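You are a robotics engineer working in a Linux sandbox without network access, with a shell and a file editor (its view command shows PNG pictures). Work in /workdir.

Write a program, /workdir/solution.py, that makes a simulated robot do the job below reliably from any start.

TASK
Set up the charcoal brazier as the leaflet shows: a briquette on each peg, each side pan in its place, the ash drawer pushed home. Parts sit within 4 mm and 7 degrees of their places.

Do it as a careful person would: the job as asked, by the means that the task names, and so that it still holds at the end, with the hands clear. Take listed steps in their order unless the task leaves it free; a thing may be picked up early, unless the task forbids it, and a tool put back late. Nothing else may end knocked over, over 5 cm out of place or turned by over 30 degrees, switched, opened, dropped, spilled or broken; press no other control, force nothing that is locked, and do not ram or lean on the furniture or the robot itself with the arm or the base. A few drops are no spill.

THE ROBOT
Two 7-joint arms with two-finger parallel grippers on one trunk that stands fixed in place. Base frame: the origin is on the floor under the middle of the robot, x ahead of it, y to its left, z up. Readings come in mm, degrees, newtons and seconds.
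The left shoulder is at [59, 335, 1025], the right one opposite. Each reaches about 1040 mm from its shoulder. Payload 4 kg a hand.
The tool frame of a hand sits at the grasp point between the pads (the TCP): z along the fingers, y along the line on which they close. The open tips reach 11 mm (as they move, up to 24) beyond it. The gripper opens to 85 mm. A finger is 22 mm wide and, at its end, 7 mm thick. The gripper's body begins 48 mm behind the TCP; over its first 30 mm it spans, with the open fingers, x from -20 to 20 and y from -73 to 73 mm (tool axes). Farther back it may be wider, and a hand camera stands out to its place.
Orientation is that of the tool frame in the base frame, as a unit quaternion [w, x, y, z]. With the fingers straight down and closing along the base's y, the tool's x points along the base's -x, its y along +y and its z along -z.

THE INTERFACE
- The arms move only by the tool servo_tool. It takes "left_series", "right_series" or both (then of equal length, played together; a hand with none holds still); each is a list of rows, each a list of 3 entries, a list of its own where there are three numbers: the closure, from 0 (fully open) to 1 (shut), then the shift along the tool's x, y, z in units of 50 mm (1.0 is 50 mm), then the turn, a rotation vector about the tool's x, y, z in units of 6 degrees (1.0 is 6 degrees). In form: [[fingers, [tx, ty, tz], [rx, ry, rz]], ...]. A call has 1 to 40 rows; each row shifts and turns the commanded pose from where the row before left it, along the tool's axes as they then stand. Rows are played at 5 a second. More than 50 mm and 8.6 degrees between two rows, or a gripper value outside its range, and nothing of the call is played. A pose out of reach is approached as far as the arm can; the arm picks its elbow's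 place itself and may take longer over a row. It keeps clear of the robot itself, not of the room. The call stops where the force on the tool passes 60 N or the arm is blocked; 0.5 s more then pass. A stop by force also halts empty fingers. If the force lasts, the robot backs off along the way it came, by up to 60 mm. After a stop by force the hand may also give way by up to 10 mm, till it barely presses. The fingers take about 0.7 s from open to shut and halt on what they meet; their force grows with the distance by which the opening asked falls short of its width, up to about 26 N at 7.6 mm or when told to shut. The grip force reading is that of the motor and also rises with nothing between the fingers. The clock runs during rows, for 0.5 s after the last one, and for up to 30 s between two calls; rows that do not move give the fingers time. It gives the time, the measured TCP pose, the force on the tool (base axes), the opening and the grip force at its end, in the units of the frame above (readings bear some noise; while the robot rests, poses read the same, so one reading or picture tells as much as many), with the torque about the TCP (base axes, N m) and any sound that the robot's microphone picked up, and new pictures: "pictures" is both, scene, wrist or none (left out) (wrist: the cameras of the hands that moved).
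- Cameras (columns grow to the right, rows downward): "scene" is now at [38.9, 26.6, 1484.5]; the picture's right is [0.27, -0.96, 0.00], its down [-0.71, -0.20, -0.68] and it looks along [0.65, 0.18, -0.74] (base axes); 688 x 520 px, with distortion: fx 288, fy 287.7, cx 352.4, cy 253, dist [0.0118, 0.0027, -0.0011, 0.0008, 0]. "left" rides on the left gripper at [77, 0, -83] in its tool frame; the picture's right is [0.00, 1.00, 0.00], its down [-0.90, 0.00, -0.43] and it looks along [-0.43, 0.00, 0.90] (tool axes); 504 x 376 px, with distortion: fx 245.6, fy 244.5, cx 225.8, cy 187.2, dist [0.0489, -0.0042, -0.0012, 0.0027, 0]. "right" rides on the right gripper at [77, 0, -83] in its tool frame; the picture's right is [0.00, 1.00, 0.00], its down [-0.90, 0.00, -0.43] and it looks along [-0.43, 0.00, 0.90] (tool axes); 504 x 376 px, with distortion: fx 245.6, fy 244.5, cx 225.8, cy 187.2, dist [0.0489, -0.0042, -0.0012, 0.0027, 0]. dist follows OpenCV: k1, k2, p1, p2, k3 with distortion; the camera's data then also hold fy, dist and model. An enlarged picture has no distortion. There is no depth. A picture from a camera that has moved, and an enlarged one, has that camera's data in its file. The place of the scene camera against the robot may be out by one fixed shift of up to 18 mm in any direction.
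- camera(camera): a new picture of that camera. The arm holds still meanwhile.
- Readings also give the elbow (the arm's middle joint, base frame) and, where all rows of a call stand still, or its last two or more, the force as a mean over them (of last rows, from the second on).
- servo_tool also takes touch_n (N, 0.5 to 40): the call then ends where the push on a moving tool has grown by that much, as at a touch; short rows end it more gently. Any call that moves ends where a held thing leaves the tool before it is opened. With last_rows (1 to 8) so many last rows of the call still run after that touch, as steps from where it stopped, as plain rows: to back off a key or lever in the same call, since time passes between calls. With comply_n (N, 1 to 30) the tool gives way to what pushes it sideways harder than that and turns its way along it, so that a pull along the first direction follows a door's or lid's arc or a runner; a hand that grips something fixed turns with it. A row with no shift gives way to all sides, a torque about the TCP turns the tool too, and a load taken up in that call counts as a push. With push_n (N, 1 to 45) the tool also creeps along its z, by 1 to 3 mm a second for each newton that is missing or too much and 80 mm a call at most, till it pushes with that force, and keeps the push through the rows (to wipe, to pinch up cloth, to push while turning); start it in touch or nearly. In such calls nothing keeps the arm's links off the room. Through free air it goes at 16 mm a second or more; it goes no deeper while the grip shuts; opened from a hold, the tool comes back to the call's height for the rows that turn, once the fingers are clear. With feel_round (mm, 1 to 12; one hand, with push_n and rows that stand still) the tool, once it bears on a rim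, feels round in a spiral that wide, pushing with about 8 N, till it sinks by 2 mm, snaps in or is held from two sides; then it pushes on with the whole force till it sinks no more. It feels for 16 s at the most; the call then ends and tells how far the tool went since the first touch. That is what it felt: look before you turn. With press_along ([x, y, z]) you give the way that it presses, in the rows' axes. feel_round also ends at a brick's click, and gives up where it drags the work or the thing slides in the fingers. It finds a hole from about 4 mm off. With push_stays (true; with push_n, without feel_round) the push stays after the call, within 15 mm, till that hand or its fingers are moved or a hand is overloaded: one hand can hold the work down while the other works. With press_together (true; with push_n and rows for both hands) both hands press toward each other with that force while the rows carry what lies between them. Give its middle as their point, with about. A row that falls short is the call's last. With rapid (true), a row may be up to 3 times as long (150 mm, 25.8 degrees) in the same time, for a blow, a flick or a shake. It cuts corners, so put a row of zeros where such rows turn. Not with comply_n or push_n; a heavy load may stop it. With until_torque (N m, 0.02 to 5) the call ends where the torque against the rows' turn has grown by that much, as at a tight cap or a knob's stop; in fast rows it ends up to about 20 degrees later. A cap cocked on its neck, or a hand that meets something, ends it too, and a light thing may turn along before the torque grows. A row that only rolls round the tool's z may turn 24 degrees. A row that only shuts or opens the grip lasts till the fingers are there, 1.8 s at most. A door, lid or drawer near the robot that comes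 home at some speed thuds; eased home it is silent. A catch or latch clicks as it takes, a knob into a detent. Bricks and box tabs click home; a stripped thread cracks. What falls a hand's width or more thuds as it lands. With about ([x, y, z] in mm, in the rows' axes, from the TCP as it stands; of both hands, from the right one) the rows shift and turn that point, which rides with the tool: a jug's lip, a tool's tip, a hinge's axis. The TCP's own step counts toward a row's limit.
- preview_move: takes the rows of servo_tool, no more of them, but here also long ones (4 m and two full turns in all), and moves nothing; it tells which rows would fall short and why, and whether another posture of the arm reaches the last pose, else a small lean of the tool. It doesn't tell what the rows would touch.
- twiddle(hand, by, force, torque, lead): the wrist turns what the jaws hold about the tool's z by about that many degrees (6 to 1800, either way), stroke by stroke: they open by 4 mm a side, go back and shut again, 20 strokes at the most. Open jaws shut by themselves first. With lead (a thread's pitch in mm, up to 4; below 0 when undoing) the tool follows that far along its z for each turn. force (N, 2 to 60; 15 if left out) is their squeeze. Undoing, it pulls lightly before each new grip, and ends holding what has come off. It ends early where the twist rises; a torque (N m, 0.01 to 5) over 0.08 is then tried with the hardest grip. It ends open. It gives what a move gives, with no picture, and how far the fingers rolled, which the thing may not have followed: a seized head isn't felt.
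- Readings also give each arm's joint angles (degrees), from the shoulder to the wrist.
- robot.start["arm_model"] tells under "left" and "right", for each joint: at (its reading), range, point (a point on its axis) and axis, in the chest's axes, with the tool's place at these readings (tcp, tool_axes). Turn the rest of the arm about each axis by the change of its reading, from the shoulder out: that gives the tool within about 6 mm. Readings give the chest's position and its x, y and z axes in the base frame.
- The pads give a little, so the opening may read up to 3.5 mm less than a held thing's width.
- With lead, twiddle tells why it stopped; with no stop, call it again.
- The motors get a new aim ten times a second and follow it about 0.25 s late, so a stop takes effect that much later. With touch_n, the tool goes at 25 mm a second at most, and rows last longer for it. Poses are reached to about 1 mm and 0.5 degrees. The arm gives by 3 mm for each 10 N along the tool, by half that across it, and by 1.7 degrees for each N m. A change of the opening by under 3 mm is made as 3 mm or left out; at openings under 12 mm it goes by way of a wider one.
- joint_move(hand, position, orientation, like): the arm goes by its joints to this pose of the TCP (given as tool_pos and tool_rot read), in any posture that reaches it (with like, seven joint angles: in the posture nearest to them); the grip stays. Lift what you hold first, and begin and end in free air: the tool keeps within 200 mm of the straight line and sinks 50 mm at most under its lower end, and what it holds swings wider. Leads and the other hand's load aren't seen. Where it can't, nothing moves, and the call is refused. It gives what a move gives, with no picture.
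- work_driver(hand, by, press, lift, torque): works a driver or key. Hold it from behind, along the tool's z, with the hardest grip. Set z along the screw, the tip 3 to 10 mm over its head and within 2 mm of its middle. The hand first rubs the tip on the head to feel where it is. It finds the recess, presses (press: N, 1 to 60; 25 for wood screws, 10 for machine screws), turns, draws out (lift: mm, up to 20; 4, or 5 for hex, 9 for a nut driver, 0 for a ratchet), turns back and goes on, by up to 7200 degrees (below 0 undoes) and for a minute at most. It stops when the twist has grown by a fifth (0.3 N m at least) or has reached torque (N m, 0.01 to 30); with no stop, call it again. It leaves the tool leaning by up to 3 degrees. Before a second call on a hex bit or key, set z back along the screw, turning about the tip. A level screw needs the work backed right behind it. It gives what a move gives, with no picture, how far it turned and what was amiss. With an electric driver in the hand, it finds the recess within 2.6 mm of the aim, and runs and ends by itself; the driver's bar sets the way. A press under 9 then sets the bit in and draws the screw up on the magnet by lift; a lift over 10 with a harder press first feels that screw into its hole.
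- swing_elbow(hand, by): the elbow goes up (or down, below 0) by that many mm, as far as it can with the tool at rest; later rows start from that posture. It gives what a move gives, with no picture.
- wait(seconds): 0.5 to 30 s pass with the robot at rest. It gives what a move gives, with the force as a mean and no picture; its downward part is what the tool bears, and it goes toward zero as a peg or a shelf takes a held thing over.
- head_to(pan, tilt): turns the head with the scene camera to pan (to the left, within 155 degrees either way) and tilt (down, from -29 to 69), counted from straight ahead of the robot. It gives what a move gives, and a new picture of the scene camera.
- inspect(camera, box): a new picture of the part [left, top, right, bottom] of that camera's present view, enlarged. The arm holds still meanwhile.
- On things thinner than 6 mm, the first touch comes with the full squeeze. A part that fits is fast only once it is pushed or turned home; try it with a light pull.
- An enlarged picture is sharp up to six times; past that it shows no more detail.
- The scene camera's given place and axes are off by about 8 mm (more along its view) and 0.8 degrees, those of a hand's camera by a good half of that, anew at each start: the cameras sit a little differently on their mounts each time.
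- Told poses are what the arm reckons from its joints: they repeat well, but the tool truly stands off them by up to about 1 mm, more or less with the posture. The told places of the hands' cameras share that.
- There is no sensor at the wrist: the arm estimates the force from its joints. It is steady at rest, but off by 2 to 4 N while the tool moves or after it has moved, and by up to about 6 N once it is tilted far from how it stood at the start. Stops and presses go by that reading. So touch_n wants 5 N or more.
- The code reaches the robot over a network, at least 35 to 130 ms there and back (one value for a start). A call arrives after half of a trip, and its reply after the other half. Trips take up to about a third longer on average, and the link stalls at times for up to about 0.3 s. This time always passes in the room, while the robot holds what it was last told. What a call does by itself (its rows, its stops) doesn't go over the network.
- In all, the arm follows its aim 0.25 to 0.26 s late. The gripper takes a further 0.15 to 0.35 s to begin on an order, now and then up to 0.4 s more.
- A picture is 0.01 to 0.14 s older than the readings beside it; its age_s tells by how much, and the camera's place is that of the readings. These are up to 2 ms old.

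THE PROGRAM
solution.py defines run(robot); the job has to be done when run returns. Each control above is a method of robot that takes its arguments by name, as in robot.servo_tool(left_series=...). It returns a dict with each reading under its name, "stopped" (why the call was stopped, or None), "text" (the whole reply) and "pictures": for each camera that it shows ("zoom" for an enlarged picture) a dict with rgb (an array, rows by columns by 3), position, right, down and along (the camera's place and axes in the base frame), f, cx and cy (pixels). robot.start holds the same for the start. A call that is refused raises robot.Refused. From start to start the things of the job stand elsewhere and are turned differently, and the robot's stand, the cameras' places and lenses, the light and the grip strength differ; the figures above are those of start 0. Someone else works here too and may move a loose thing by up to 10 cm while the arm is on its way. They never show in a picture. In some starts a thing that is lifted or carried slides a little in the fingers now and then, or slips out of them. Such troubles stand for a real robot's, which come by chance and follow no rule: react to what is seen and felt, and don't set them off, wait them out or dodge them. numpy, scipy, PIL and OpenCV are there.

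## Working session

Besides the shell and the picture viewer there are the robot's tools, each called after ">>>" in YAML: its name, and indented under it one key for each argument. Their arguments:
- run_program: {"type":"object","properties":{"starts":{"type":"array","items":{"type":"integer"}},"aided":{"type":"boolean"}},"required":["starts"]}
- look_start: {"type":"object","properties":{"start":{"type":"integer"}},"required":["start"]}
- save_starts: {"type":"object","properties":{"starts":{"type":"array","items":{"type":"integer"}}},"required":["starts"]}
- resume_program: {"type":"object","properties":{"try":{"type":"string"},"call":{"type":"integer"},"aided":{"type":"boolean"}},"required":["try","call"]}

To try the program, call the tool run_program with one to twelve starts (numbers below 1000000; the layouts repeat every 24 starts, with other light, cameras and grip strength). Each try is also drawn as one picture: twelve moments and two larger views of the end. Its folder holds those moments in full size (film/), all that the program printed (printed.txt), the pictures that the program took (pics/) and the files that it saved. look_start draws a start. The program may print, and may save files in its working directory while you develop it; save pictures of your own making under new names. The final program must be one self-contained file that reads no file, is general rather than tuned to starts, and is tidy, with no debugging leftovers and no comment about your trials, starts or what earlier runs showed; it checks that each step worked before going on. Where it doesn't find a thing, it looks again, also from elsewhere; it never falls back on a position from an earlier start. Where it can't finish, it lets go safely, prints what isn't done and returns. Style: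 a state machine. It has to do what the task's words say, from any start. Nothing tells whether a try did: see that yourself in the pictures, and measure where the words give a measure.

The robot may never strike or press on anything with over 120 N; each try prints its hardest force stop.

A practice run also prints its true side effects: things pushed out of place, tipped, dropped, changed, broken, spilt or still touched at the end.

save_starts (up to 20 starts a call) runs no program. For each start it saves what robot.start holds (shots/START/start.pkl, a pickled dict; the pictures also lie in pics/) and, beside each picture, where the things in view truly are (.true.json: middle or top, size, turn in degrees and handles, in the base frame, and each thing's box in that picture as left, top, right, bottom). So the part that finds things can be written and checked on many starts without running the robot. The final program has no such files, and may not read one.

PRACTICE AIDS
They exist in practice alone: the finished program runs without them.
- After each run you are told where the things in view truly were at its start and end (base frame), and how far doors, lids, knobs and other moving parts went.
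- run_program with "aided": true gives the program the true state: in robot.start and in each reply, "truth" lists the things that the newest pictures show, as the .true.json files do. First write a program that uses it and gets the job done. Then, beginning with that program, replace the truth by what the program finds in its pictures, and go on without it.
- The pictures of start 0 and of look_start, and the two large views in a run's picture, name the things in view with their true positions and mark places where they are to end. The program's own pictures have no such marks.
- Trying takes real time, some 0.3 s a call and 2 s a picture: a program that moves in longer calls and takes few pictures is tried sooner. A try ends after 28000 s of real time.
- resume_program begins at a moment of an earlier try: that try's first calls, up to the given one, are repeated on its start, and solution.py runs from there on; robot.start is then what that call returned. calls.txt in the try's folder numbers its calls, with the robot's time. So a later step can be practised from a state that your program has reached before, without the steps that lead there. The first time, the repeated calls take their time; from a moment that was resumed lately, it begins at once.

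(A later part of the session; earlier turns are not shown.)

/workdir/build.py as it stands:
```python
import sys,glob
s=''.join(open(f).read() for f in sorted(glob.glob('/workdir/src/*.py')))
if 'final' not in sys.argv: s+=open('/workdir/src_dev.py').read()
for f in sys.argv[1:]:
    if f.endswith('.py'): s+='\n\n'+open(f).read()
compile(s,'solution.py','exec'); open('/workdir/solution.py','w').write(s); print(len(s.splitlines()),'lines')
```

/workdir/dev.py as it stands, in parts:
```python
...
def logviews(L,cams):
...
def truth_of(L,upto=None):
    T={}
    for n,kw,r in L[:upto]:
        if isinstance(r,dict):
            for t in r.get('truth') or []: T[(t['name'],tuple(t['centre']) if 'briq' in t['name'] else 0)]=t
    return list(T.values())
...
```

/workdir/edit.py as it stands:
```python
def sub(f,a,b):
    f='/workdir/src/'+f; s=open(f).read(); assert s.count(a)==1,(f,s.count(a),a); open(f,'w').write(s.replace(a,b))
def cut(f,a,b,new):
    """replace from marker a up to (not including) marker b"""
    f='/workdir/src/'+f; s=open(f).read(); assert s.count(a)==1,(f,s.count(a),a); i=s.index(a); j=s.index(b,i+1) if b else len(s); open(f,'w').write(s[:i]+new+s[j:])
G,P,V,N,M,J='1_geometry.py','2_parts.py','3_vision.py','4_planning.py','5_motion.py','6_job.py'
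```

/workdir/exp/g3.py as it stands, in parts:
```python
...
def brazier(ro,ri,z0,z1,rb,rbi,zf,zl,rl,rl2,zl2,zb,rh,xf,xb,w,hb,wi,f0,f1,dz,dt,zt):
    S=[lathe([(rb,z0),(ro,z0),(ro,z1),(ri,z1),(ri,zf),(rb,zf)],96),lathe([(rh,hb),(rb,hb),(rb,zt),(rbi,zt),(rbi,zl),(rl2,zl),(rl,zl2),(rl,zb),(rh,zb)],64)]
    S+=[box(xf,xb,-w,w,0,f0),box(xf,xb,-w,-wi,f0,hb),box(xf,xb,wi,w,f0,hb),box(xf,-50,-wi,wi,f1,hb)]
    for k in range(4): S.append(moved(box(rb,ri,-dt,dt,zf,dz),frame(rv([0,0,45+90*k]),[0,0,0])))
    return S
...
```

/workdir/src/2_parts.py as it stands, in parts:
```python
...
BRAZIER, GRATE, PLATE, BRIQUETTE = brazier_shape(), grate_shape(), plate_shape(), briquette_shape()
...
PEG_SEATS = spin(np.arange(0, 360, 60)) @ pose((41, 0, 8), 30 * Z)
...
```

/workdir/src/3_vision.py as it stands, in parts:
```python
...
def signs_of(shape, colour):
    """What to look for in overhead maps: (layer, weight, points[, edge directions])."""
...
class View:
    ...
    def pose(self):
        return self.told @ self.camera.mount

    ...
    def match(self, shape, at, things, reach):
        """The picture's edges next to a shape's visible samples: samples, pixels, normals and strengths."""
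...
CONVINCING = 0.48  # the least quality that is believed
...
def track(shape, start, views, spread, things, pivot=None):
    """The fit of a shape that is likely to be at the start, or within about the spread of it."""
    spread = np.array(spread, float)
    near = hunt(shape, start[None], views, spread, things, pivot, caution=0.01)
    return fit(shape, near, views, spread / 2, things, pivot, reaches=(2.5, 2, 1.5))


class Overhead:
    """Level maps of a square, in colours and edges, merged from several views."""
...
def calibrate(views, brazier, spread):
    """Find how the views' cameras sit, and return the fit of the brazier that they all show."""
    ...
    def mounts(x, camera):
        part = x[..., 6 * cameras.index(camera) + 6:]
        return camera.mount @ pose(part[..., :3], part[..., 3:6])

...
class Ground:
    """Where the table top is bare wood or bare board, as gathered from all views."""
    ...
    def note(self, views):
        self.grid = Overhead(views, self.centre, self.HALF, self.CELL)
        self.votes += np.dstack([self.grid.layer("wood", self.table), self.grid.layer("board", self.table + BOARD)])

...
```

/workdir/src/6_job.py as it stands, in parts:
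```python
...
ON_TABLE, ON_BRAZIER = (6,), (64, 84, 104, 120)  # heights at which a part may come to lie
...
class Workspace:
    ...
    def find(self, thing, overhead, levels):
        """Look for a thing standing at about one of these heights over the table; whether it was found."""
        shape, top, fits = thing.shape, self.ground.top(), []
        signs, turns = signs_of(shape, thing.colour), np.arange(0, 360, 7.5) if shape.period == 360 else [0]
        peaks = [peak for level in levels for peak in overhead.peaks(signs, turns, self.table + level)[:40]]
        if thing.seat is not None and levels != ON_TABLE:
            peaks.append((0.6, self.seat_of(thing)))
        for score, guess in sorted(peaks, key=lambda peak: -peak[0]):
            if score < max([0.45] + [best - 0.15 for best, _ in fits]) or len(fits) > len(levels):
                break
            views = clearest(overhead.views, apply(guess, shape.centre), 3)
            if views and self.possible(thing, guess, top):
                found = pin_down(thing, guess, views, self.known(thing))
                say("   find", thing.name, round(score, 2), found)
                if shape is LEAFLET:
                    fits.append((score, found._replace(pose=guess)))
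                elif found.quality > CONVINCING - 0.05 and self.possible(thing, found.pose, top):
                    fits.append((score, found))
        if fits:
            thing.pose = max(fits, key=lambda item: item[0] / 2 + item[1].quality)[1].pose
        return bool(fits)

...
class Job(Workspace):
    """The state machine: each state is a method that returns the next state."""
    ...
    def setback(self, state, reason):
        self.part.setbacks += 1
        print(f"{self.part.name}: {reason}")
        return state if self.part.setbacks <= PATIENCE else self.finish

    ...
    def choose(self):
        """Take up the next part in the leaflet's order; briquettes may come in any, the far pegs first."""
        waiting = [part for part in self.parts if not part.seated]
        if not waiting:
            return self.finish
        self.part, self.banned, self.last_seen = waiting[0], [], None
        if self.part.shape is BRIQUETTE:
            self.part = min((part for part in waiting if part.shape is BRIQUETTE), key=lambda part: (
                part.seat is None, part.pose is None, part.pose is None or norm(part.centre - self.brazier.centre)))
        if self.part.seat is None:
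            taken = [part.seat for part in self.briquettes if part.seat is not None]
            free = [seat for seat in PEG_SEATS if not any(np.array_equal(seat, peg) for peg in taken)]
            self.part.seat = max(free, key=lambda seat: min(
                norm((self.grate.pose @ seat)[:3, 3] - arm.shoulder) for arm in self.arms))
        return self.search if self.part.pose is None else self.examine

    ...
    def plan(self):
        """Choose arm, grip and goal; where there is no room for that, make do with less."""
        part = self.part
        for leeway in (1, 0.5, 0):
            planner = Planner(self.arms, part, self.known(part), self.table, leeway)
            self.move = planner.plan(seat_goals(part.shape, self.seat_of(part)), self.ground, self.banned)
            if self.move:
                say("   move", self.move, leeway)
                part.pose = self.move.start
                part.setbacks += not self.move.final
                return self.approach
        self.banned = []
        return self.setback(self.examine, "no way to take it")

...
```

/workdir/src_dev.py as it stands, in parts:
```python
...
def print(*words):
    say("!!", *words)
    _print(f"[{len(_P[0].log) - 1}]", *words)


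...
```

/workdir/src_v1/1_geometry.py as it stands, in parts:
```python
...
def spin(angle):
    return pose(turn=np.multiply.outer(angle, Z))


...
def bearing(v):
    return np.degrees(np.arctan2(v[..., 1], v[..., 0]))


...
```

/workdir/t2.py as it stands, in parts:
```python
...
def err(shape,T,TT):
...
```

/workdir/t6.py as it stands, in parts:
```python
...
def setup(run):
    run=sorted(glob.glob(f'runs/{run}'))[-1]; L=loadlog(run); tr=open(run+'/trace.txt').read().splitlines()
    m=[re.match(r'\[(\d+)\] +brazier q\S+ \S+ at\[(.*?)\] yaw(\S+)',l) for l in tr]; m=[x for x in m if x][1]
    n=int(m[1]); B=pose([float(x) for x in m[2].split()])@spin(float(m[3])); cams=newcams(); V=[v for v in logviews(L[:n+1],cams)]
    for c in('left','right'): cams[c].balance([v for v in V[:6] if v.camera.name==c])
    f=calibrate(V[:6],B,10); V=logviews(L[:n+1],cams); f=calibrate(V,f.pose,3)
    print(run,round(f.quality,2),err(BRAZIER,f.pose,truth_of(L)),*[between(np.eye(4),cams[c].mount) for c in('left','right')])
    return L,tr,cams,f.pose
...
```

```bash
cd /workdir && cat > t11.py <<'EOF'
"""survey finds on logged views"""
from t6 import *
import dev
from multiprocessing import Pool
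class Fake:
    def __init__(s,L): s.start=L[0][2]
def one(run):
    L,tr,cams,B=setup(run); n=[int(re.match(r'\[(\d+)',l)[1]) for l in tr if ' find ' in l][0]
    V=logviews(L[:n+1],cams); j=Job(Fake(L)); j.brazier.pose=B; j.table=B[2,3]; j.ground=Ground(B[:3,3]); j.ground.note(V); TT=truth_of(L,n+1); out=[run]
    def say(*w):
        if w[0].strip()=='find': out.append(f'   {w[1][:11]:11s} {w[2]} q{w[3].quality:.2f} '+err([t for t in [j.leaflet]+j.parts if t.name==w[1]][0].shape,w[3].pose,TT))
    dev.say=say; t0=time.time()
    O=Overhead(V,j.brazier.centre,720,4); j.find(j.leaflet,O,(0,))
    for p in j.parts[::-1]:
        if not j.find(p,O,ON_TABLE): out.append('MISSING '+p.name)
    return out+[f'{time.time()-t0:.0f}s']
for o in Pool(2).map(one,sys.argv[1:]): print('\n'.join(o))
EOF
OMP_NUM_THREADS=1 python3 t11.py 010_start1 010_start5 | grep -v ^runs
```

```text
multiprocessing.pool.RemoteTraceback: 
"""
Traceback (most recent call last):
  File "/workdir/t11.py", line 8, in one
    L,tr,cams,B=setup(run); n=[int(re.match(r'\[(\d+)',l)[1]) for l in tr if ' find ' in l][0]
                ~~~~~^^^^^
  File "/workdir/t6.py", line 11, in setup
    f=calibrate(V[:6],B,10); V=logviews(L[:n+1],cams); f=calibrate(V,f.pose,3)
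  File "/workdir/src/3_vision.py", line 410, in calibrate
    for camera in cameras * (quality > CONVINCING):
                  ~~~~~~~~^~~~~~~~~~~~~~~~~~~~~~~~
TypeError: can't multiply sequence by non-int of type 'numpy.bool'
"""

The above exception was the direct cause of the following exception:

Traceback (most recent call last):
  File "/workdir/t11.py", line 17, in <module>
    for o in Pool(2).map(one,sys.argv[1:]): print('\n'.join(o))
             ~~~~~~~~~~~^^^^^^^^^^^^^^^^^^
TypeError: can't multiply sequence by non-int of type 'numpy.bool'
```

```bash
cd /workdir && python3 - <<'EOF'
from edit import *
sub(V,'''    for camera in cameras * (quality > CONVINCING):
        camera.mount, camera.doubt = mounts(x, camera), 3
''','''    if quality > CONVINCING:
        for camera in cameras:
            camera.mount, camera.doubt = mounts(x, camera), 3
''')
sub('../t6.py',"f=calibrate(V[:6],B,10);","f=calibrate(V[:6],B@spin(20),10); q0=f.quality; f=f._replace(pose=f.pose@spin(bearing(B[:3,0])-bearing(f.pose[:3,0])));")
sub('../t6.py',"print(run,round(f.quality,2),","print(run,round(q0,2),round(f.quality,2),")
EOF
OMP_NUM_THREADS=1 python3 t11.py 010_start1 010_start5 010_start2 010_start3 | cut -c1-110
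```

```text
runs/010_start5 0.65 0.69 d[ 1.8 -1.   2.3] yaw-0.1 tilt0/0 [ 2.37 -7.47  1.49  0.14  0.05 -0.25] [ 2.92  1.2 
runs/010_start2 0.68 0.77 d[ 0.4 -1.3  3.1] yaw-0.2 tilt0/0 [ 0.8   2.39 -3.26  0.03 -0.24 -0.35] [-0.15 -4.3 
runs/010_start1 0.71 0.75 d[-0.1  0.6  2.1] yaw-0.0 tilt0/0 [ 1.27 -4.75  1.49  0.25  0.36 -0.13] [ 0.94 -1.94
runs/010_start3 0.72 0.73 d[ 0.6 -0.1  3.6] yaw0.1 tilt0/0 [ 5.41  5.51  0.34  0.08 -0.31  0.19] [ 1.33  0.73 
010_start1
   leaflet     0.81 q0.57 
   leaflet     0.78 q0.21 
   ash drawer  1.1 q0.64 d[ 1.2  1.4 -2.6] yaw0.2 tilt0/0
   grill plate 0.97 q0.73 d[ 0.7  0.6 -0.7] yaw-1.8 tilt0/0
   garlic pan  0.67 q0.55 d[-1.6  1.1 -0. ] yaw-0.5 tilt20/16
   garlic pan  0.61 q0.10 d[-233.2  619.8    1.9] yaw-44.9 tilt0/16
   garlic pan  0.61 q0.07 d[-229.1  634.7   -3. ] yaw-47.1 tilt1/16
   garlic pan  0.59 q0.08 d[-230.1  567.    33.4] yaw-60.2 tilt33/16
   garlic pan  0.55 q0.12 d[-217.1  703.1   -4.1] yaw-51.0 tilt20/16
   garlic pan  0.54 q0.24 d[120.4 -83.  -13.4] yaw130.5 tilt15/0
   garlic pan  0.52 q0.24 d[-480.5  443.5   -8.9] yaw-0.5 tilt15/0
   chilli pan  0.91 q0.70 d[ 1.1 -0.4 -0.5] yaw0.4 tilt0/0
   corn pan    0.99 q0.77 d[ 0.7 -0.6 -0.8] yaw-0.5 tilt5/0
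   kimchi pan  0.86 q0.77 d[ 0.1 -0.3  0.1] yaw0.3 tilt5/0
   briquette 6 0.77 q0.82 d[-0.5 -0.4 -0.4] yaw0.8 tilt0/0
   briquette 6 0.77 q0.74 d[-0.2 -0.   0.4] yaw1.3 tilt15/17
   briquette 5 0.77 q0.74 d[-0.2 -0.   0.4] yaw1.3 tilt15/17
   briquette 5 0.76 q0.79 d[-0.2 -0.  -0.9] yaw-0.9 tilt0/0
   briquette 4 0.77 q0.74 d[-0.2 -0.   0.4] yaw1.3 tilt15/17
   briquette 4 0.72 q0.77 d[-0.6 -0.   0.1] yaw0.5 tilt0/0
   briquette 3 0.77 q0.74 d[-0.2 -0.   0.4] yaw1.3 tilt15/17
   briquette 3 0.72 q0.74 d[-0.7  0.4  1. ] yaw0.1 tilt13/16
   briquette 2 0.72 q0.74 d[-0.7  0.4  1. ] yaw0.1 tilt13/16
   briquette 2 0.67 q0.77 d[ 0.8 -0.8 -1. ] yaw-1.0 tilt0/0
   briquette 1 0.72 q0.74 d[-0.7  0.4  1. ] yaw0.1 tilt13/16
   fire grate  0.82 q0.60 d[ 0.4  1.  -0.6] yaw-0.1 tilt0/0
28s
010_start5
   leaflet     0.78 q0.56 
   leaflet     0.72 q0.36 
   ash drawer  1.16 q0.57 d[ 2.4 -1.2 -1.9] yaw-0.0 tilt4/4
   grill plate 1.06 q0.68 d[ 1.8 -0.5  1. ] yaw-2.6 tilt0/0
   garlic pan  0.85 q0.54 d[ 7.  -3.2 -3.5] yaw-3.0 tilt0/10
   chilli pan  0.88 q0.74 d[ 0.7 -1.3 -1.4] yaw0.1 tilt4/0
   corn pan    0.98 q0.66 d[ 1.9 -1.7 -1.6] yaw0.3 tilt0/0
   kimchi pan  0.79 q0.70 d[ 2.7 -1.2  1.8] yaw-0.7 tilt0/0
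   briquette 6 0.7 q0.74 d[ 1.9 -1.   0.2] yaw-2.2 tilt0/0
   briquette 6 0.69 q0.73 d[ 1.6 -1.1 -0.4] yaw2.3 tilt0/0
   briquette 5 0.69 q0.73 d[ 1.6 -1.1 -0.4] yaw2.3 tilt0/0
   briquette 5 0.67 q0.72 d[ 1.8 -1.  -0.2] yaw-0.1 tilt15/19
   briquette 4 0.67 q0.72 d[ 1.8 -1.  -0.2] yaw-0.1 tilt15/19
   briquette 4 0.66 q0.77 d[ 1.1 -1.1 -0.6] yaw-0.5 tilt0/0
   briquette 3 0.67 q0.72 d[ 1.8 -1.  -0.2] yaw-0.1 tilt15/19
   briquette 3 0.66 q0.65 d[ 2.3 -0.6  1.4] yaw-2.6 tilt22/26
   briquette 2 0.66 q0.65 d[ 2.3 -0.6  1.4] yaw-2.6 tilt22/26
   briquette 2 0.64 q0.75 d[ 0.9 -1.1  0. ] yaw0.1 tilt0/0
   briquette 1 0.66 q0.65 d[ 2.3 -0.6  1.4] yaw-2.6 tilt22/26
   briquette 1 0.51 q0.43 d[536.3 513.7  -1.5] yaw1.9 tilt88/0
   fire grate  0.87 q0.62 d[ 1.9 -1.7 -2.3] yaw0.2 tilt0/0
27s
010_start2
   leaflet     0.8 q0.59 
   leaflet     0.78 q0.15 
   ash drawer  1.17 q0.64 d[ 0.6  0.1 -0.1] yaw-0.0 tilt0/0
   grill plate 1.05 q0.75 d[ 0.6 -1.  -0.4] yaw2.9 tilt4/5
   garlic pan  0.72 q0.65 d[-0.1 -0.1 -3.2] yaw-0.3 tilt0/0
   chilli pan  0.95 q0.77 d[-0.2 -1.2 -2.4] yaw-0.2 tilt0/0
   corn pan    0.99 q0.73 d[ 0.9 -1.4  0.7] yaw-0.0 tilt0/0
   kimchi pan  0.95 q0.75 d[-0.  -1.7  0. ] yaw-0.1 tilt0/0
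   briquette 6 0.74 q0.80 d[ 0.  -1.9  0.4] yaw-0.9 tilt14/16
   briquette 6 0.72 q0.82 d[-0.9 -1.2  0.4] yaw-0.2 tilt0/0
   briquette 5 0.74 q0.80 d[ 0.  -1.9  0.4] yaw-0.9 tilt14/16
   briquette 5 0.72 q0.78 d[ 0.1 -1.9  0.1] yaw-0.7 tilt0/0
   briquette 4 0.72 q0.78 d[ 0.1 -1.9  0.1] yaw-0.7 tilt0/0
   briquette 4 0.68 q0.81 d[-1.  -2.1  0.3] yaw0.4 tilt0/0
   briquette 3 0.72 q0.78 d[ 0.1 -1.9  0.1] yaw-0.7 tilt0/0
   briquette 3 0.67 q0.81 d[-0.7 -2.2  0.7] yaw-0.5 tilt0/0
   briquette 2 0.72 q0.78 d[ 0.1 -1.9  0.1] yaw-0.7 tilt0/0
   briquette 2 0.66 q0.77 d[-0.7 -1.1  0.9] yaw-0.4 tilt0/0
   briquette 1 0.66 q0.77 d[-0.7 -1.1  0.9] yaw-0.4 tilt0/0
   fire grate  0.77 q0.63 d[-0.2 -0.8 -0.1] yaw-0.4 tilt0/0
25s
010_start3
   leaflet     0.69 q0.63 
   leaflet     0.66 q0.14 
   ash drawer  1.16 q0.60 d[ 1.9 -0.6 -0.3] yaw0.2 tilt0/0
   grill plate 0.94 q0.64 d[ 0.6 -0.7  1.3] yaw-1.7 tilt5/6
   garlic pan  0.68 q0.59 d[ 2.2 -0.2 -5.2] yaw-0.1 tilt0/0
   garlic pan  0.6 q0.28 d[ -29.5 -112.1  -11.2] yaw-173.8 tilt16/0
   garlic pan  0.59 q0.25 d[  -4.5 -137.8   -3.6] yaw15.4 tilt0/0
   garlic pan  0.55 q0.21 d[ 35.6 600.9  -1.8] yaw-3.1 tilt30/0
   chilli pan  0.92 q0.71 d[ 1.3 -1.  -0.3] yaw0.2 tilt0/0
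   corn pan    0.99 q0.73 d[ 2.3  1.1 -1.3] yaw-0.7 tilt0/0
   kimchi pan  0.9 q0.69 d[ 1.3 -0.   0.2] yaw0.1 tilt0/0
   briquette 6 0.75 q0.74 d[ 1.  -0.2  1.6] yaw-2.9 tilt15/18
   briquette 6 0.73 q0.80 d[ 1.1 -0.2  0.1] yaw-1.3 tilt0/0
   briquette 5 0.75 q0.74 d[ 1.  -0.2  1.6] yaw-2.9 tilt15/18
   briquette 5 0.71 q0.72 d[0.7 0.1 2. ] yaw-1.6 tilt0/0
   briquette 4 0.71 q0.72 d[0.7 0.1 2. ] yaw-1.6 tilt0/0
   briquette 4 0.7 q0.78 d[ 1.  -0.2  1.5] yaw-1.2 tilt0/0
   briquette 3 0.71 q0.72 d[0.7 0.1 2. ] yaw-1.6 tilt0/0
   briquette 3 0.66 q0.83 d[ 0.8 -0.2  0.6] yaw-0.9 tilt0/0
   briquette 2 0.71 q0.72 d[0.7 0.1 2. ] yaw-1.6 tilt0/0
   briquette 2 0.61 q0.78 d[0.7 0.2 2.2] yaw2.9 tilt19/20
   briquette 1 0.71 q0.72 d[0.7 0.1 2. ] yaw-1.6 tilt0/0
   briquette 1 0.6 q0.49 d[ 154.2 1064.6   11.6] yaw16.1 tilt105/0
   fire grate  0.79 q0.60 d[ 1.  -0.7  0.4] yaw-0.1 tilt0/0
27s
```

```bash
cd /workdir && python3 - <<'EOF'
from edit import *
sub(J,'''        signs, turns = signs_of(shape, thing.colour), np.arange(0, 360, 7.5) if shape.period == 360 else [0]
        peaks = [peak for level in levels for peak in overhead.peaks(signs, turns, self.table + level)[:40]]
''','''        turns, peaks = np.arange(0, 360, 7.5) if shape.period == 360 else [0], []
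        for level in levels:
            colour = "dark" if shape is BRIQUETTE and level in ON_TABLE else thing.colour
            peaks += overhead.peaks(signs_of(shape, colour), turns, self.table + level)[:40]
''')
sub(J,'''                part.seat is None, part.pose is None, part.pose is None or norm(part.centre - self.brazier.centre)))''',
'''                part.seat is None, part.pose is None, part.setbacks,
                part.pose is None or norm(part.centre - self.brazier.centre)))''')
sub(J,'''        self.banned = []
        return self.setback(self.examine, "no way to take it")''','''        if part.shape is BRIQUETTE:
            part.seat = None
        return self.setback(self.choose, "no way to take it")''')
EOF
python3 build.py
```

```text
1787 lines
```

>>> run_program:
  starts: [29,24]
  aided: true

```text
start 29: the program ran to its end; ended at 1487 s after 801 calls; force stops 0; side effects: none; picture: runs/011_start29/film.png
truly, at the start (base frame, mm): charcoal brazier middle [667.0, -371.0, 794.0], turned -133.0 degrees; ash drawer middle [940.0, -9.0, 765.0], turned 45.0 degrees; fire grate middle [823.0, -203.0, 770.0], turned -118.0 degrees; charcoal briquette middle [275.0, -503.0, 766.0], turned 13.0 degrees; charcoal briquette middle [267.0, -615.0, 764.0], turned -43.0 degrees; charcoal briquette middle [353.0, -589.0, 766.0], turned -112.0 degrees; charcoal briquette middle [313.0, -665.0, 763.0], turned 63.0 degrees; charcoal briquette middle [448.0, -747.0, 766.0], turned -43.0 degrees; charcoal briquette middle [546.0, -806.0, 758.0], turned -47.0 degrees; corn side pan middle [487.0, -537.0, 766.0], turned -134.0 degrees; kimchi side pan middle [375.0, -429.0, 766.0], turned -134.0 degrees; garlic side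 pan middle [590.0, -643.0, 764.0], turned -139.0 degrees; chilli side pan middle [431.0, -483.0, 766.0], turned -134.0 degrees; domed grill plate middle [1047.0, -154.0, 772.0], turned -133.0 degrees; pan board middle [426.0, -554.0, 744.0], turned -134.0 degrees
truly, at the end (base frame, mm): charcoal brazier middle [667.0, -371.0, 794.0], turned -133.0 degrees; ash drawer middle [819.0, -171.0, 766.0], turned -15.0 degrees; fire grate middle [667.0, -372.0, 818.0], turned 167.0 degrees; charcoal briquette middle [678.0, -411.0, 822.0], turned 137.0 degrees; corn side pan middle [599.0, -306.0, 843.0], turned -134.0 degrees; kimchi side pan middle [604.0, -440.0, 843.0], turned -42.0 degrees; garlic side pan middle [735.0, -436.0, 843.0], turned 48.0 degrees; chilli side pan middle [732.0, -302.0, 843.0], turned 136.0 degrees; domed grill plate middle [667.0, -372.0, 866.0], turned 122.0 degrees
[406] grill plate: the arm does not get to the goal
[408] servo_tool stopped in row 27 (right hand): the arm was blocked; the commanded pose is now the measured one
[410] servo_tool stopped in row 3 (right hand): the arm was blocked; the commanded pose is now the measured one
[430] grill plate: the arm does not get to the goal
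[432] servo_tool stopped in row 26 (right hand): the arm was blocked; the commanded pose is now the measured one
[435] servo_tool stopped in row 3 (right hand): the arm was blocked; the commanded pose is now the measured one
[455] grill plate: the arm does not get to the goal
[457] servo_tool stopped in row 26 (right hand): the arm was blocked; the commanded pose is now the measured one
[460] servo_tool stopped in row 3 (right hand): the arm was blocked; the commanded pose is now the measured one
[801] Not done: ash drawer
calls 802 cpu 179

start 24: the program ran to its end; ended at 1012 s after 470 calls; force stops 0; side effects: none; picture: runs/011_start24/film.png
truly, at the start (base frame, mm): charcoal brazier middle [737.0, 207.0, 794.0], turned -90.0 degrees; ash drawer middle [607.0, 598.0, 765.0], turned -98.0 degrees; fire grate middle [717.0, 464.0, 770.0], turned -98.0 degrees; charcoal briquette middle [540.0, -194.0, 766.0], turned 82.0 degrees; charcoal briquette middle [645.0, -285.0, 756.0], turned -102.0 degrees; charcoal briquette middle [617.0, -188.0, 766.0], turned -69.0 degrees; charcoal briquette middle [563.0, -249.0, 766.0], turned 90.0 degrees; charcoal briquette middle [753.0, -251.0, 766.0], turned -33.0 degrees; charcoal briquette middle [884.0, -230.0, 762.0], turned 2.0 degrees; corn side pan middle [730.0, -52.0, 766.0], turned -89.0 degrees; kimchi side pan middle [574.0, -54.0, 766.0], turned -89.0 degrees; garlic side pan middle [879.0, -89.0, 765.0], turned -168.0 degrees; chilli side pan middle [652.0, -53.0, 766.0], turned -89.0 degrees; domed grill plate middle [807.0, 599.0, 772.0], turned -98.0 degrees; pan board middle [699.0, -107.0, 744.0], turned -89.0 degrees
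truly, at the end (base frame, mm): charcoal brazier middle [737.0, 207.0, 794.0], turned -90.0 degrees; ash drawer middle [607.0, 598.0, 765.0], turned -98.0 degrees; fire grate middle [738.0, 208.0, 818.0], turned -150.0 degrees; charcoal briquette middle [774.0, 229.0, 822.0], turned -121.0 degrees; charcoal briquette middle [645.0, -285.0, 756.0], turned -102.0 degrees; charcoal briquette middle [774.0, 187.0, 822.0], turned -60.0 degrees; charcoal briquette middle [740.0, 248.0, 822.0], turned 120.0 degrees; charcoal briquette middle [739.0, 167.0, 822.0], turned -60.0 degrees; charcoal briquette middle [680.0, 102.0, 758.0], turned 14.0 degrees; corn side pan middle [730.0, -52.0, 766.0], turned -89.0 degrees; kimchi side pan middle [574.0, -54.0, 766.0], turned -89.0 degrees; garlic side pan middle [880.0, -89.0, 765.0], turned -168.0 degrees; chilli side pan middle [652.0, -53.0, 766.0], turned -89.0 degrees; domed grill plate middle [807.0, 599.0, 772.0], turned -98.0 degrees
[153] servo_tool stopped in row 6 (left hand): the held thing left the tool; the commanded pose is now the measured one
[154] briquette 1: it slipped out of the fingers
[288] briquette 3: the grip missed
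[295] briquette 3: not where it was
[312] briquette 3: not where it was
[342] briquette 3: no way to take it
[390] briquette 5: it has moved
[403] briquette 5: it has moved
[416] briquette 5: it has moved
[429] briquette 5: it has moved
[442] briquette 5: it has moved
[455] briquette 5: it has moved
[468] briquette 5: it has moved
[470] Not done: briquette 3, briquette 5, kimchi pan, corn pan, chilli pan, garlic pan, grill plate, ash drawer
calls 471 cpu 189
```

```bash
cd /workdir && cat > tr.sh <<'EOF'
#!/bin/bash
# tr.sh RUN a b [exclude-regex]
f=$(ls -d runs/$1 | tail -1)/trace.txt
awk -v a=$2 -v b=$3 '{n=substr($1,2)+0} n>=a&&n<=b' $f | grep -Ev "${4:-neighbour|base|miss }" | sed 's/  */ /g; s/seen/s/; s/briquette/br/' | cut -c1-150
EOF
chmod +x tr.sh; ./tr.sh 011_start24 255 404
```

```text
[255] examine br 3 q0.72 s1.00 at[ 880.1 -231.9 742.5] yaw2.5 tilt14.5
[255] move right tilt38 w32 at[ 6. 3. 17.] c7.0 via[613. 107. 739.] 1
[260] near q0.75 s1.00 at[ 880.2 -229.4 741.4] yaw1.5 tilt15.0 [ 0.4 2.5 -1. 0.1 0.4 -1. ]
[262] gap 31.8 26.6
[266] in hand q0.82 s0.57 at[613.9 107.5 758.8] yaw15.3 tilt0.2 [ 2.3 1. -1.1 0.3 0.1 0.2]
[267] lowered 0 True 31.8
[276] examine br 3 q0.78 s1.00 at[611.6 106.9 738.3] yaw15.3 tilt1.9
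[276] move left tilt6 w32 at[ 1. 0. 16.] c1.1 off-0 1
[284] near q0.00 s0.00 at[610.9 107.5 738.7] yaw15.0 tilt1.7 [-0.6 0.7 0.3 -0.2 0. -0.3]
[286] gap 0.0 19.4
[288] !! br 3: the grip missed
[295] examine br 3 q0.09 s1.00 at[613. 100.9 749.7] yaw9.0 tilt26.0
[295] !! br 3: not where it was
[304] find br 3 0.7 q0.00 s0.00 at[858.1 295.7 744.4] yaw0.0 tilt0.0
[304] find br 3 0.6 q0.36 s0.36 at[745.1 228.3 817.2] yaw-147.1 tilt90.4
[304] find br 3 0.54 q0.00 s0.00 at[858.1 232.7 744.4] yaw0.0 tilt0.0
[304] find br 3 0.53 q0.57 s0.21 at[813.8 188.7 809.6] yaw-160.9 tilt86.6
[304] find br 3 0.52 q0.00 s0.00 at[774.1 352.7 744.4] yaw0.0 tilt0.0
[304] find br 3 0.52 q0.00 s0.00 at[858.1 256.7 744.4] yaw0.0 tilt0.0
[312] examine br 3 q0.41 s0.40 at[786.7 206.6 792. ] yaw163.2 tilt17.5
[312] !! br 3: not where it was
[321] find br 3 0.84 q0.39 s0.49 at[585.4 -47.6 757. ] yaw13.6 tilt28.1
[321] find br 3 0.71 q0.42 s0.21 at[668. -52.3 760.7] yaw23.3 tilt25.0
[321] find br 3 0.6 q0.29 s0.92 at[730.7 252.9 800.4] yaw153.3 tilt33.8
[321] find br 3 0.54 q0.37 s0.40 at[728.4 31.9 769.5] yaw87.9 tilt90.0
[321] find br 3 0.47 q0.18 s0.73 at[700.8 442. 749.8] yaw64.1 tilt31.8
[321] find br 3 0.45 q0.30 s0.29 at[742.8 -55.4 748.7] yaw4.7 tilt8.4
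[330] find br 3 0.79 q0.55 s0.73 at[495.7 444.8 765.7] yaw-165.7 tilt96.2
[330] find br 3 0.65 q0.41 s0.40 at[586.3 -60.6 764.2] yaw-171.1 tilt88.0
[330] find br 3 0.6 q0.24 s0.93 at[739.6 232.7 810.9] yaw-161.2 tilt88.2
[330] find br 3 0.52 q0.28 s0.65 at[686.1 -35.1 758.1] yaw12.7 tilt16.0
[330] find br 3 0.5 q0.36 s0.75 at[967.4 341.5 757.8] yaw48.1 tilt5.6
[336] find br 3 0.69 q0.64 s0.75 at[681.5 100. 740.8] yaw13.6 tilt0.0
[336] find br 3 0.61 q0.30 s0.83 at[602. -42.7 773.1] yaw155.6 tilt84.6
[336] find br 3 0.58 q0.22 s0.83 at[598.8 -32.6 756. ] yaw4.5 tilt32.1
[336] find br 3 0.58 q0.49 s0.65 at[491.7 -54.5 749.9] yaw-166.3 tilt91.5
[342] examine br 3 q0.71 s0.48 at[681.9 102.4 738. ] yaw14.7 tilt0.0
[342] !! br 3: no way to take it
[351] examine br 4 q0.75 s1.00 at[ 563.3 -251.9 747.3] yaw30.5 tilt1.6
[351] move left tilt14 w32 at[-0. -2. 16.] c1.8 off-0 1
[359] near q0.72 s1.00 at[ 563.7 -249.9 745.8] yaw30.7 tilt0.8 [ 1.4 1.5 -1.4 0.8 0.2 0.3]
[361] gap 31.8 27.0
[365] in hand q0.73 s0.59 at[739.6 249. 827.6] yaw60.1 tilt1.7 [ 0.4 1.4 -0.8 1.9 -0.1 -0. ]
[367] lowered 0 False 31.8
[376] examine br 4 q0.83 s0.92 at[741.6 248.5 803.3] yaw120.1 tilt1.3
[384] examine br 5 q0.66 s1.00 at[ 637.8 -304. 757.3] yaw-97.9 tilt93.6
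[384] move right tilt46 w37 at[ 3. -0. 16.] c8.4 via[613. 82. 739.] 1
[389] near q0.63 s1.00 at[ 648.2 -265.8 751.7] yaw-105.4 tilt86.3 [ 3.2 -2.3 -3.8 -0.1 -0.2 -0.5]
[390] !! br 5: it has moved
[397] examine br 5 q0.60 s1.00 at[ 648.5 -269.6 755.8] yaw-98.8 tilt87.0
[397] move right tilt57 w37 at[ 2. 0. 16.] c8.3 via[613. 82. 739.] 1
[402] near q0.65 s1.00 at[ 650.4 -265.1 755.1] yaw-89.1 tilt88.0 [ 0.4 0.3 -4.9 0.2 1. 0.2]
[403] !! br 5: it has moved
```

```bash
cd /workdir && ./tr.sh 011_start29 385 560 "neighbour|base|miss |in hand|near|gap"; ./tr.sh 011_start29 560 900 | grep -E "move|!!"
```

```text
[389] examine garlic pan q0.75 s0.80 at[ 731.8 -433.6 826.5] yaw-41.9 tilt1.1
[395] examine grill plate q0.87 s0.53 at[1045.8 -152.8 748.5] yaw2.0 tilt0.0
[395] move right tilt62 w20 at[ 8. 2. 37.] c2.7 off0 1
[406] !! grill plate: the arm does not get to the goal
[408] !! servo_tool stopped in row 27 (right hand): the arm was blocked; the commanded pose is now the measured one
[410] !! servo_tool stopped in row 3 (right hand): the arm was blocked; the commanded pose is now the measured one
[411] lowered 0.9 True 19.6
[420] examine grill plate q0.84 s0.53 at[1039.9 -153.9 748.9] yaw2.9 tilt0.0
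[420] move right tilt62 w20 at[ 8. -0. 37.] c2.6 off0 1
[430] !! grill plate: the arm does not get to the goal
[432] !! servo_tool stopped in row 26 (right hand): the arm was blocked; the commanded pose is now the measured one
[435] !! servo_tool stopped in row 3 (right hand): the arm was blocked; the commanded pose is now the measured one
[436] lowered 0 True 19.2
[445] examine grill plate q0.84 s0.53 at[1038.2 -154. 748.5] yaw2.9 tilt0.0
[445] move right tilt69 w20 at[ 8. -0. 39.] c4.2 off-0 1
[455] !! grill plate: the arm does not get to the goal
[457] !! servo_tool stopped in row 26 (right hand): the arm was blocked; the commanded pose is now the measured one
[460] !! servo_tool stopped in row 3 (right hand): the arm was blocked; the commanded pose is now the measured one
[461] lowered 0.1 True 19.2
[470] examine grill plate q0.84 s0.53 at[1036.3 -154.5 748.5] yaw2.6 tilt0.0
[470] move right tilt75 w20 at[ 9. -0. 40.] c8.5 via[ 517. -596. 748.] 1
[483] lowered 0 True 19.2
[492] examine grill plate q0.91 s0.76 at[ 516.4 -595.9 748.9] yaw0.0 tilt0.0
[492] move right tilt0 w20 at[ 0. -0. 30.] c0.0 off0 1
[505] lowered 0.1 True 18.9
[514] examine grill plate q0.91 s0.51 at[ 666.2 -370.6 843.4] yaw-103.4 tilt0.0
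[520] examine ash drawer q0.68 s0.29 at[938.2 -9.7 747.9] yaw44.6 tilt4.5
[520] move right tilt46 w16 at[-82. -0. 15.] c34.2 via[ 842. -146. 748.] 1
[532] lowered 0 True 16.0
[541] examine ash drawer q0.64 s0.42 at[ 841.6 -146.1 747.9] yaw-30.7 tilt0.0
[541] move right tilt30 w16 at[-83. -0. 12.] c33.4 via[ 842. -146. 748.] 1
[557] lowered 0 True 16.0
[566] move right tilt30 w16 at[-83. -0. 12.] c33.4 via[ 842. -171. 748.] 1
[587] move right tilt20 w16 at[-84. -0. 11.] c33.2 via[ 842. -171. 748.] 1
[608] move right tilt20 w16 at[-84. -0. 11.] c33.2 via[ 842. -171. 748.] 1
[630] move right tilt20 w16 at[-84. -0. 11.] c33.2 via[ 842. -171. 748.] 1
[653] move right tilt20 w16 at[-84. -0. 11.] c33.2 via[ 817. -171. 748.] 1
[676] move right tilt20 w16 at[-84. -0. 11.] c33.2 via[ 842. -196. 748.] 1
[697] move right tilt20 w16 at[-84. -0. 11.] c33.3 via[ 842. -171. 748.] 1
[718] move right tilt20 w16 at[-84. -0. 11.] c33.3 via[ 842. -171. 748.] 1
[740] move right tilt20 w16 at[-84. -0. 11.] c33.2 via[ 842. -171. 748.] 1
[761] move right tilt20 w16 at[-84. -0. 11.] c33.2 via[ 842. -171. 748.] 1
[783] move right tilt21 w16 at[-84. -0. 11.] c33.2 via[ 817. -171. 748.] 1
[801] !! Not done: ash drawer
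```

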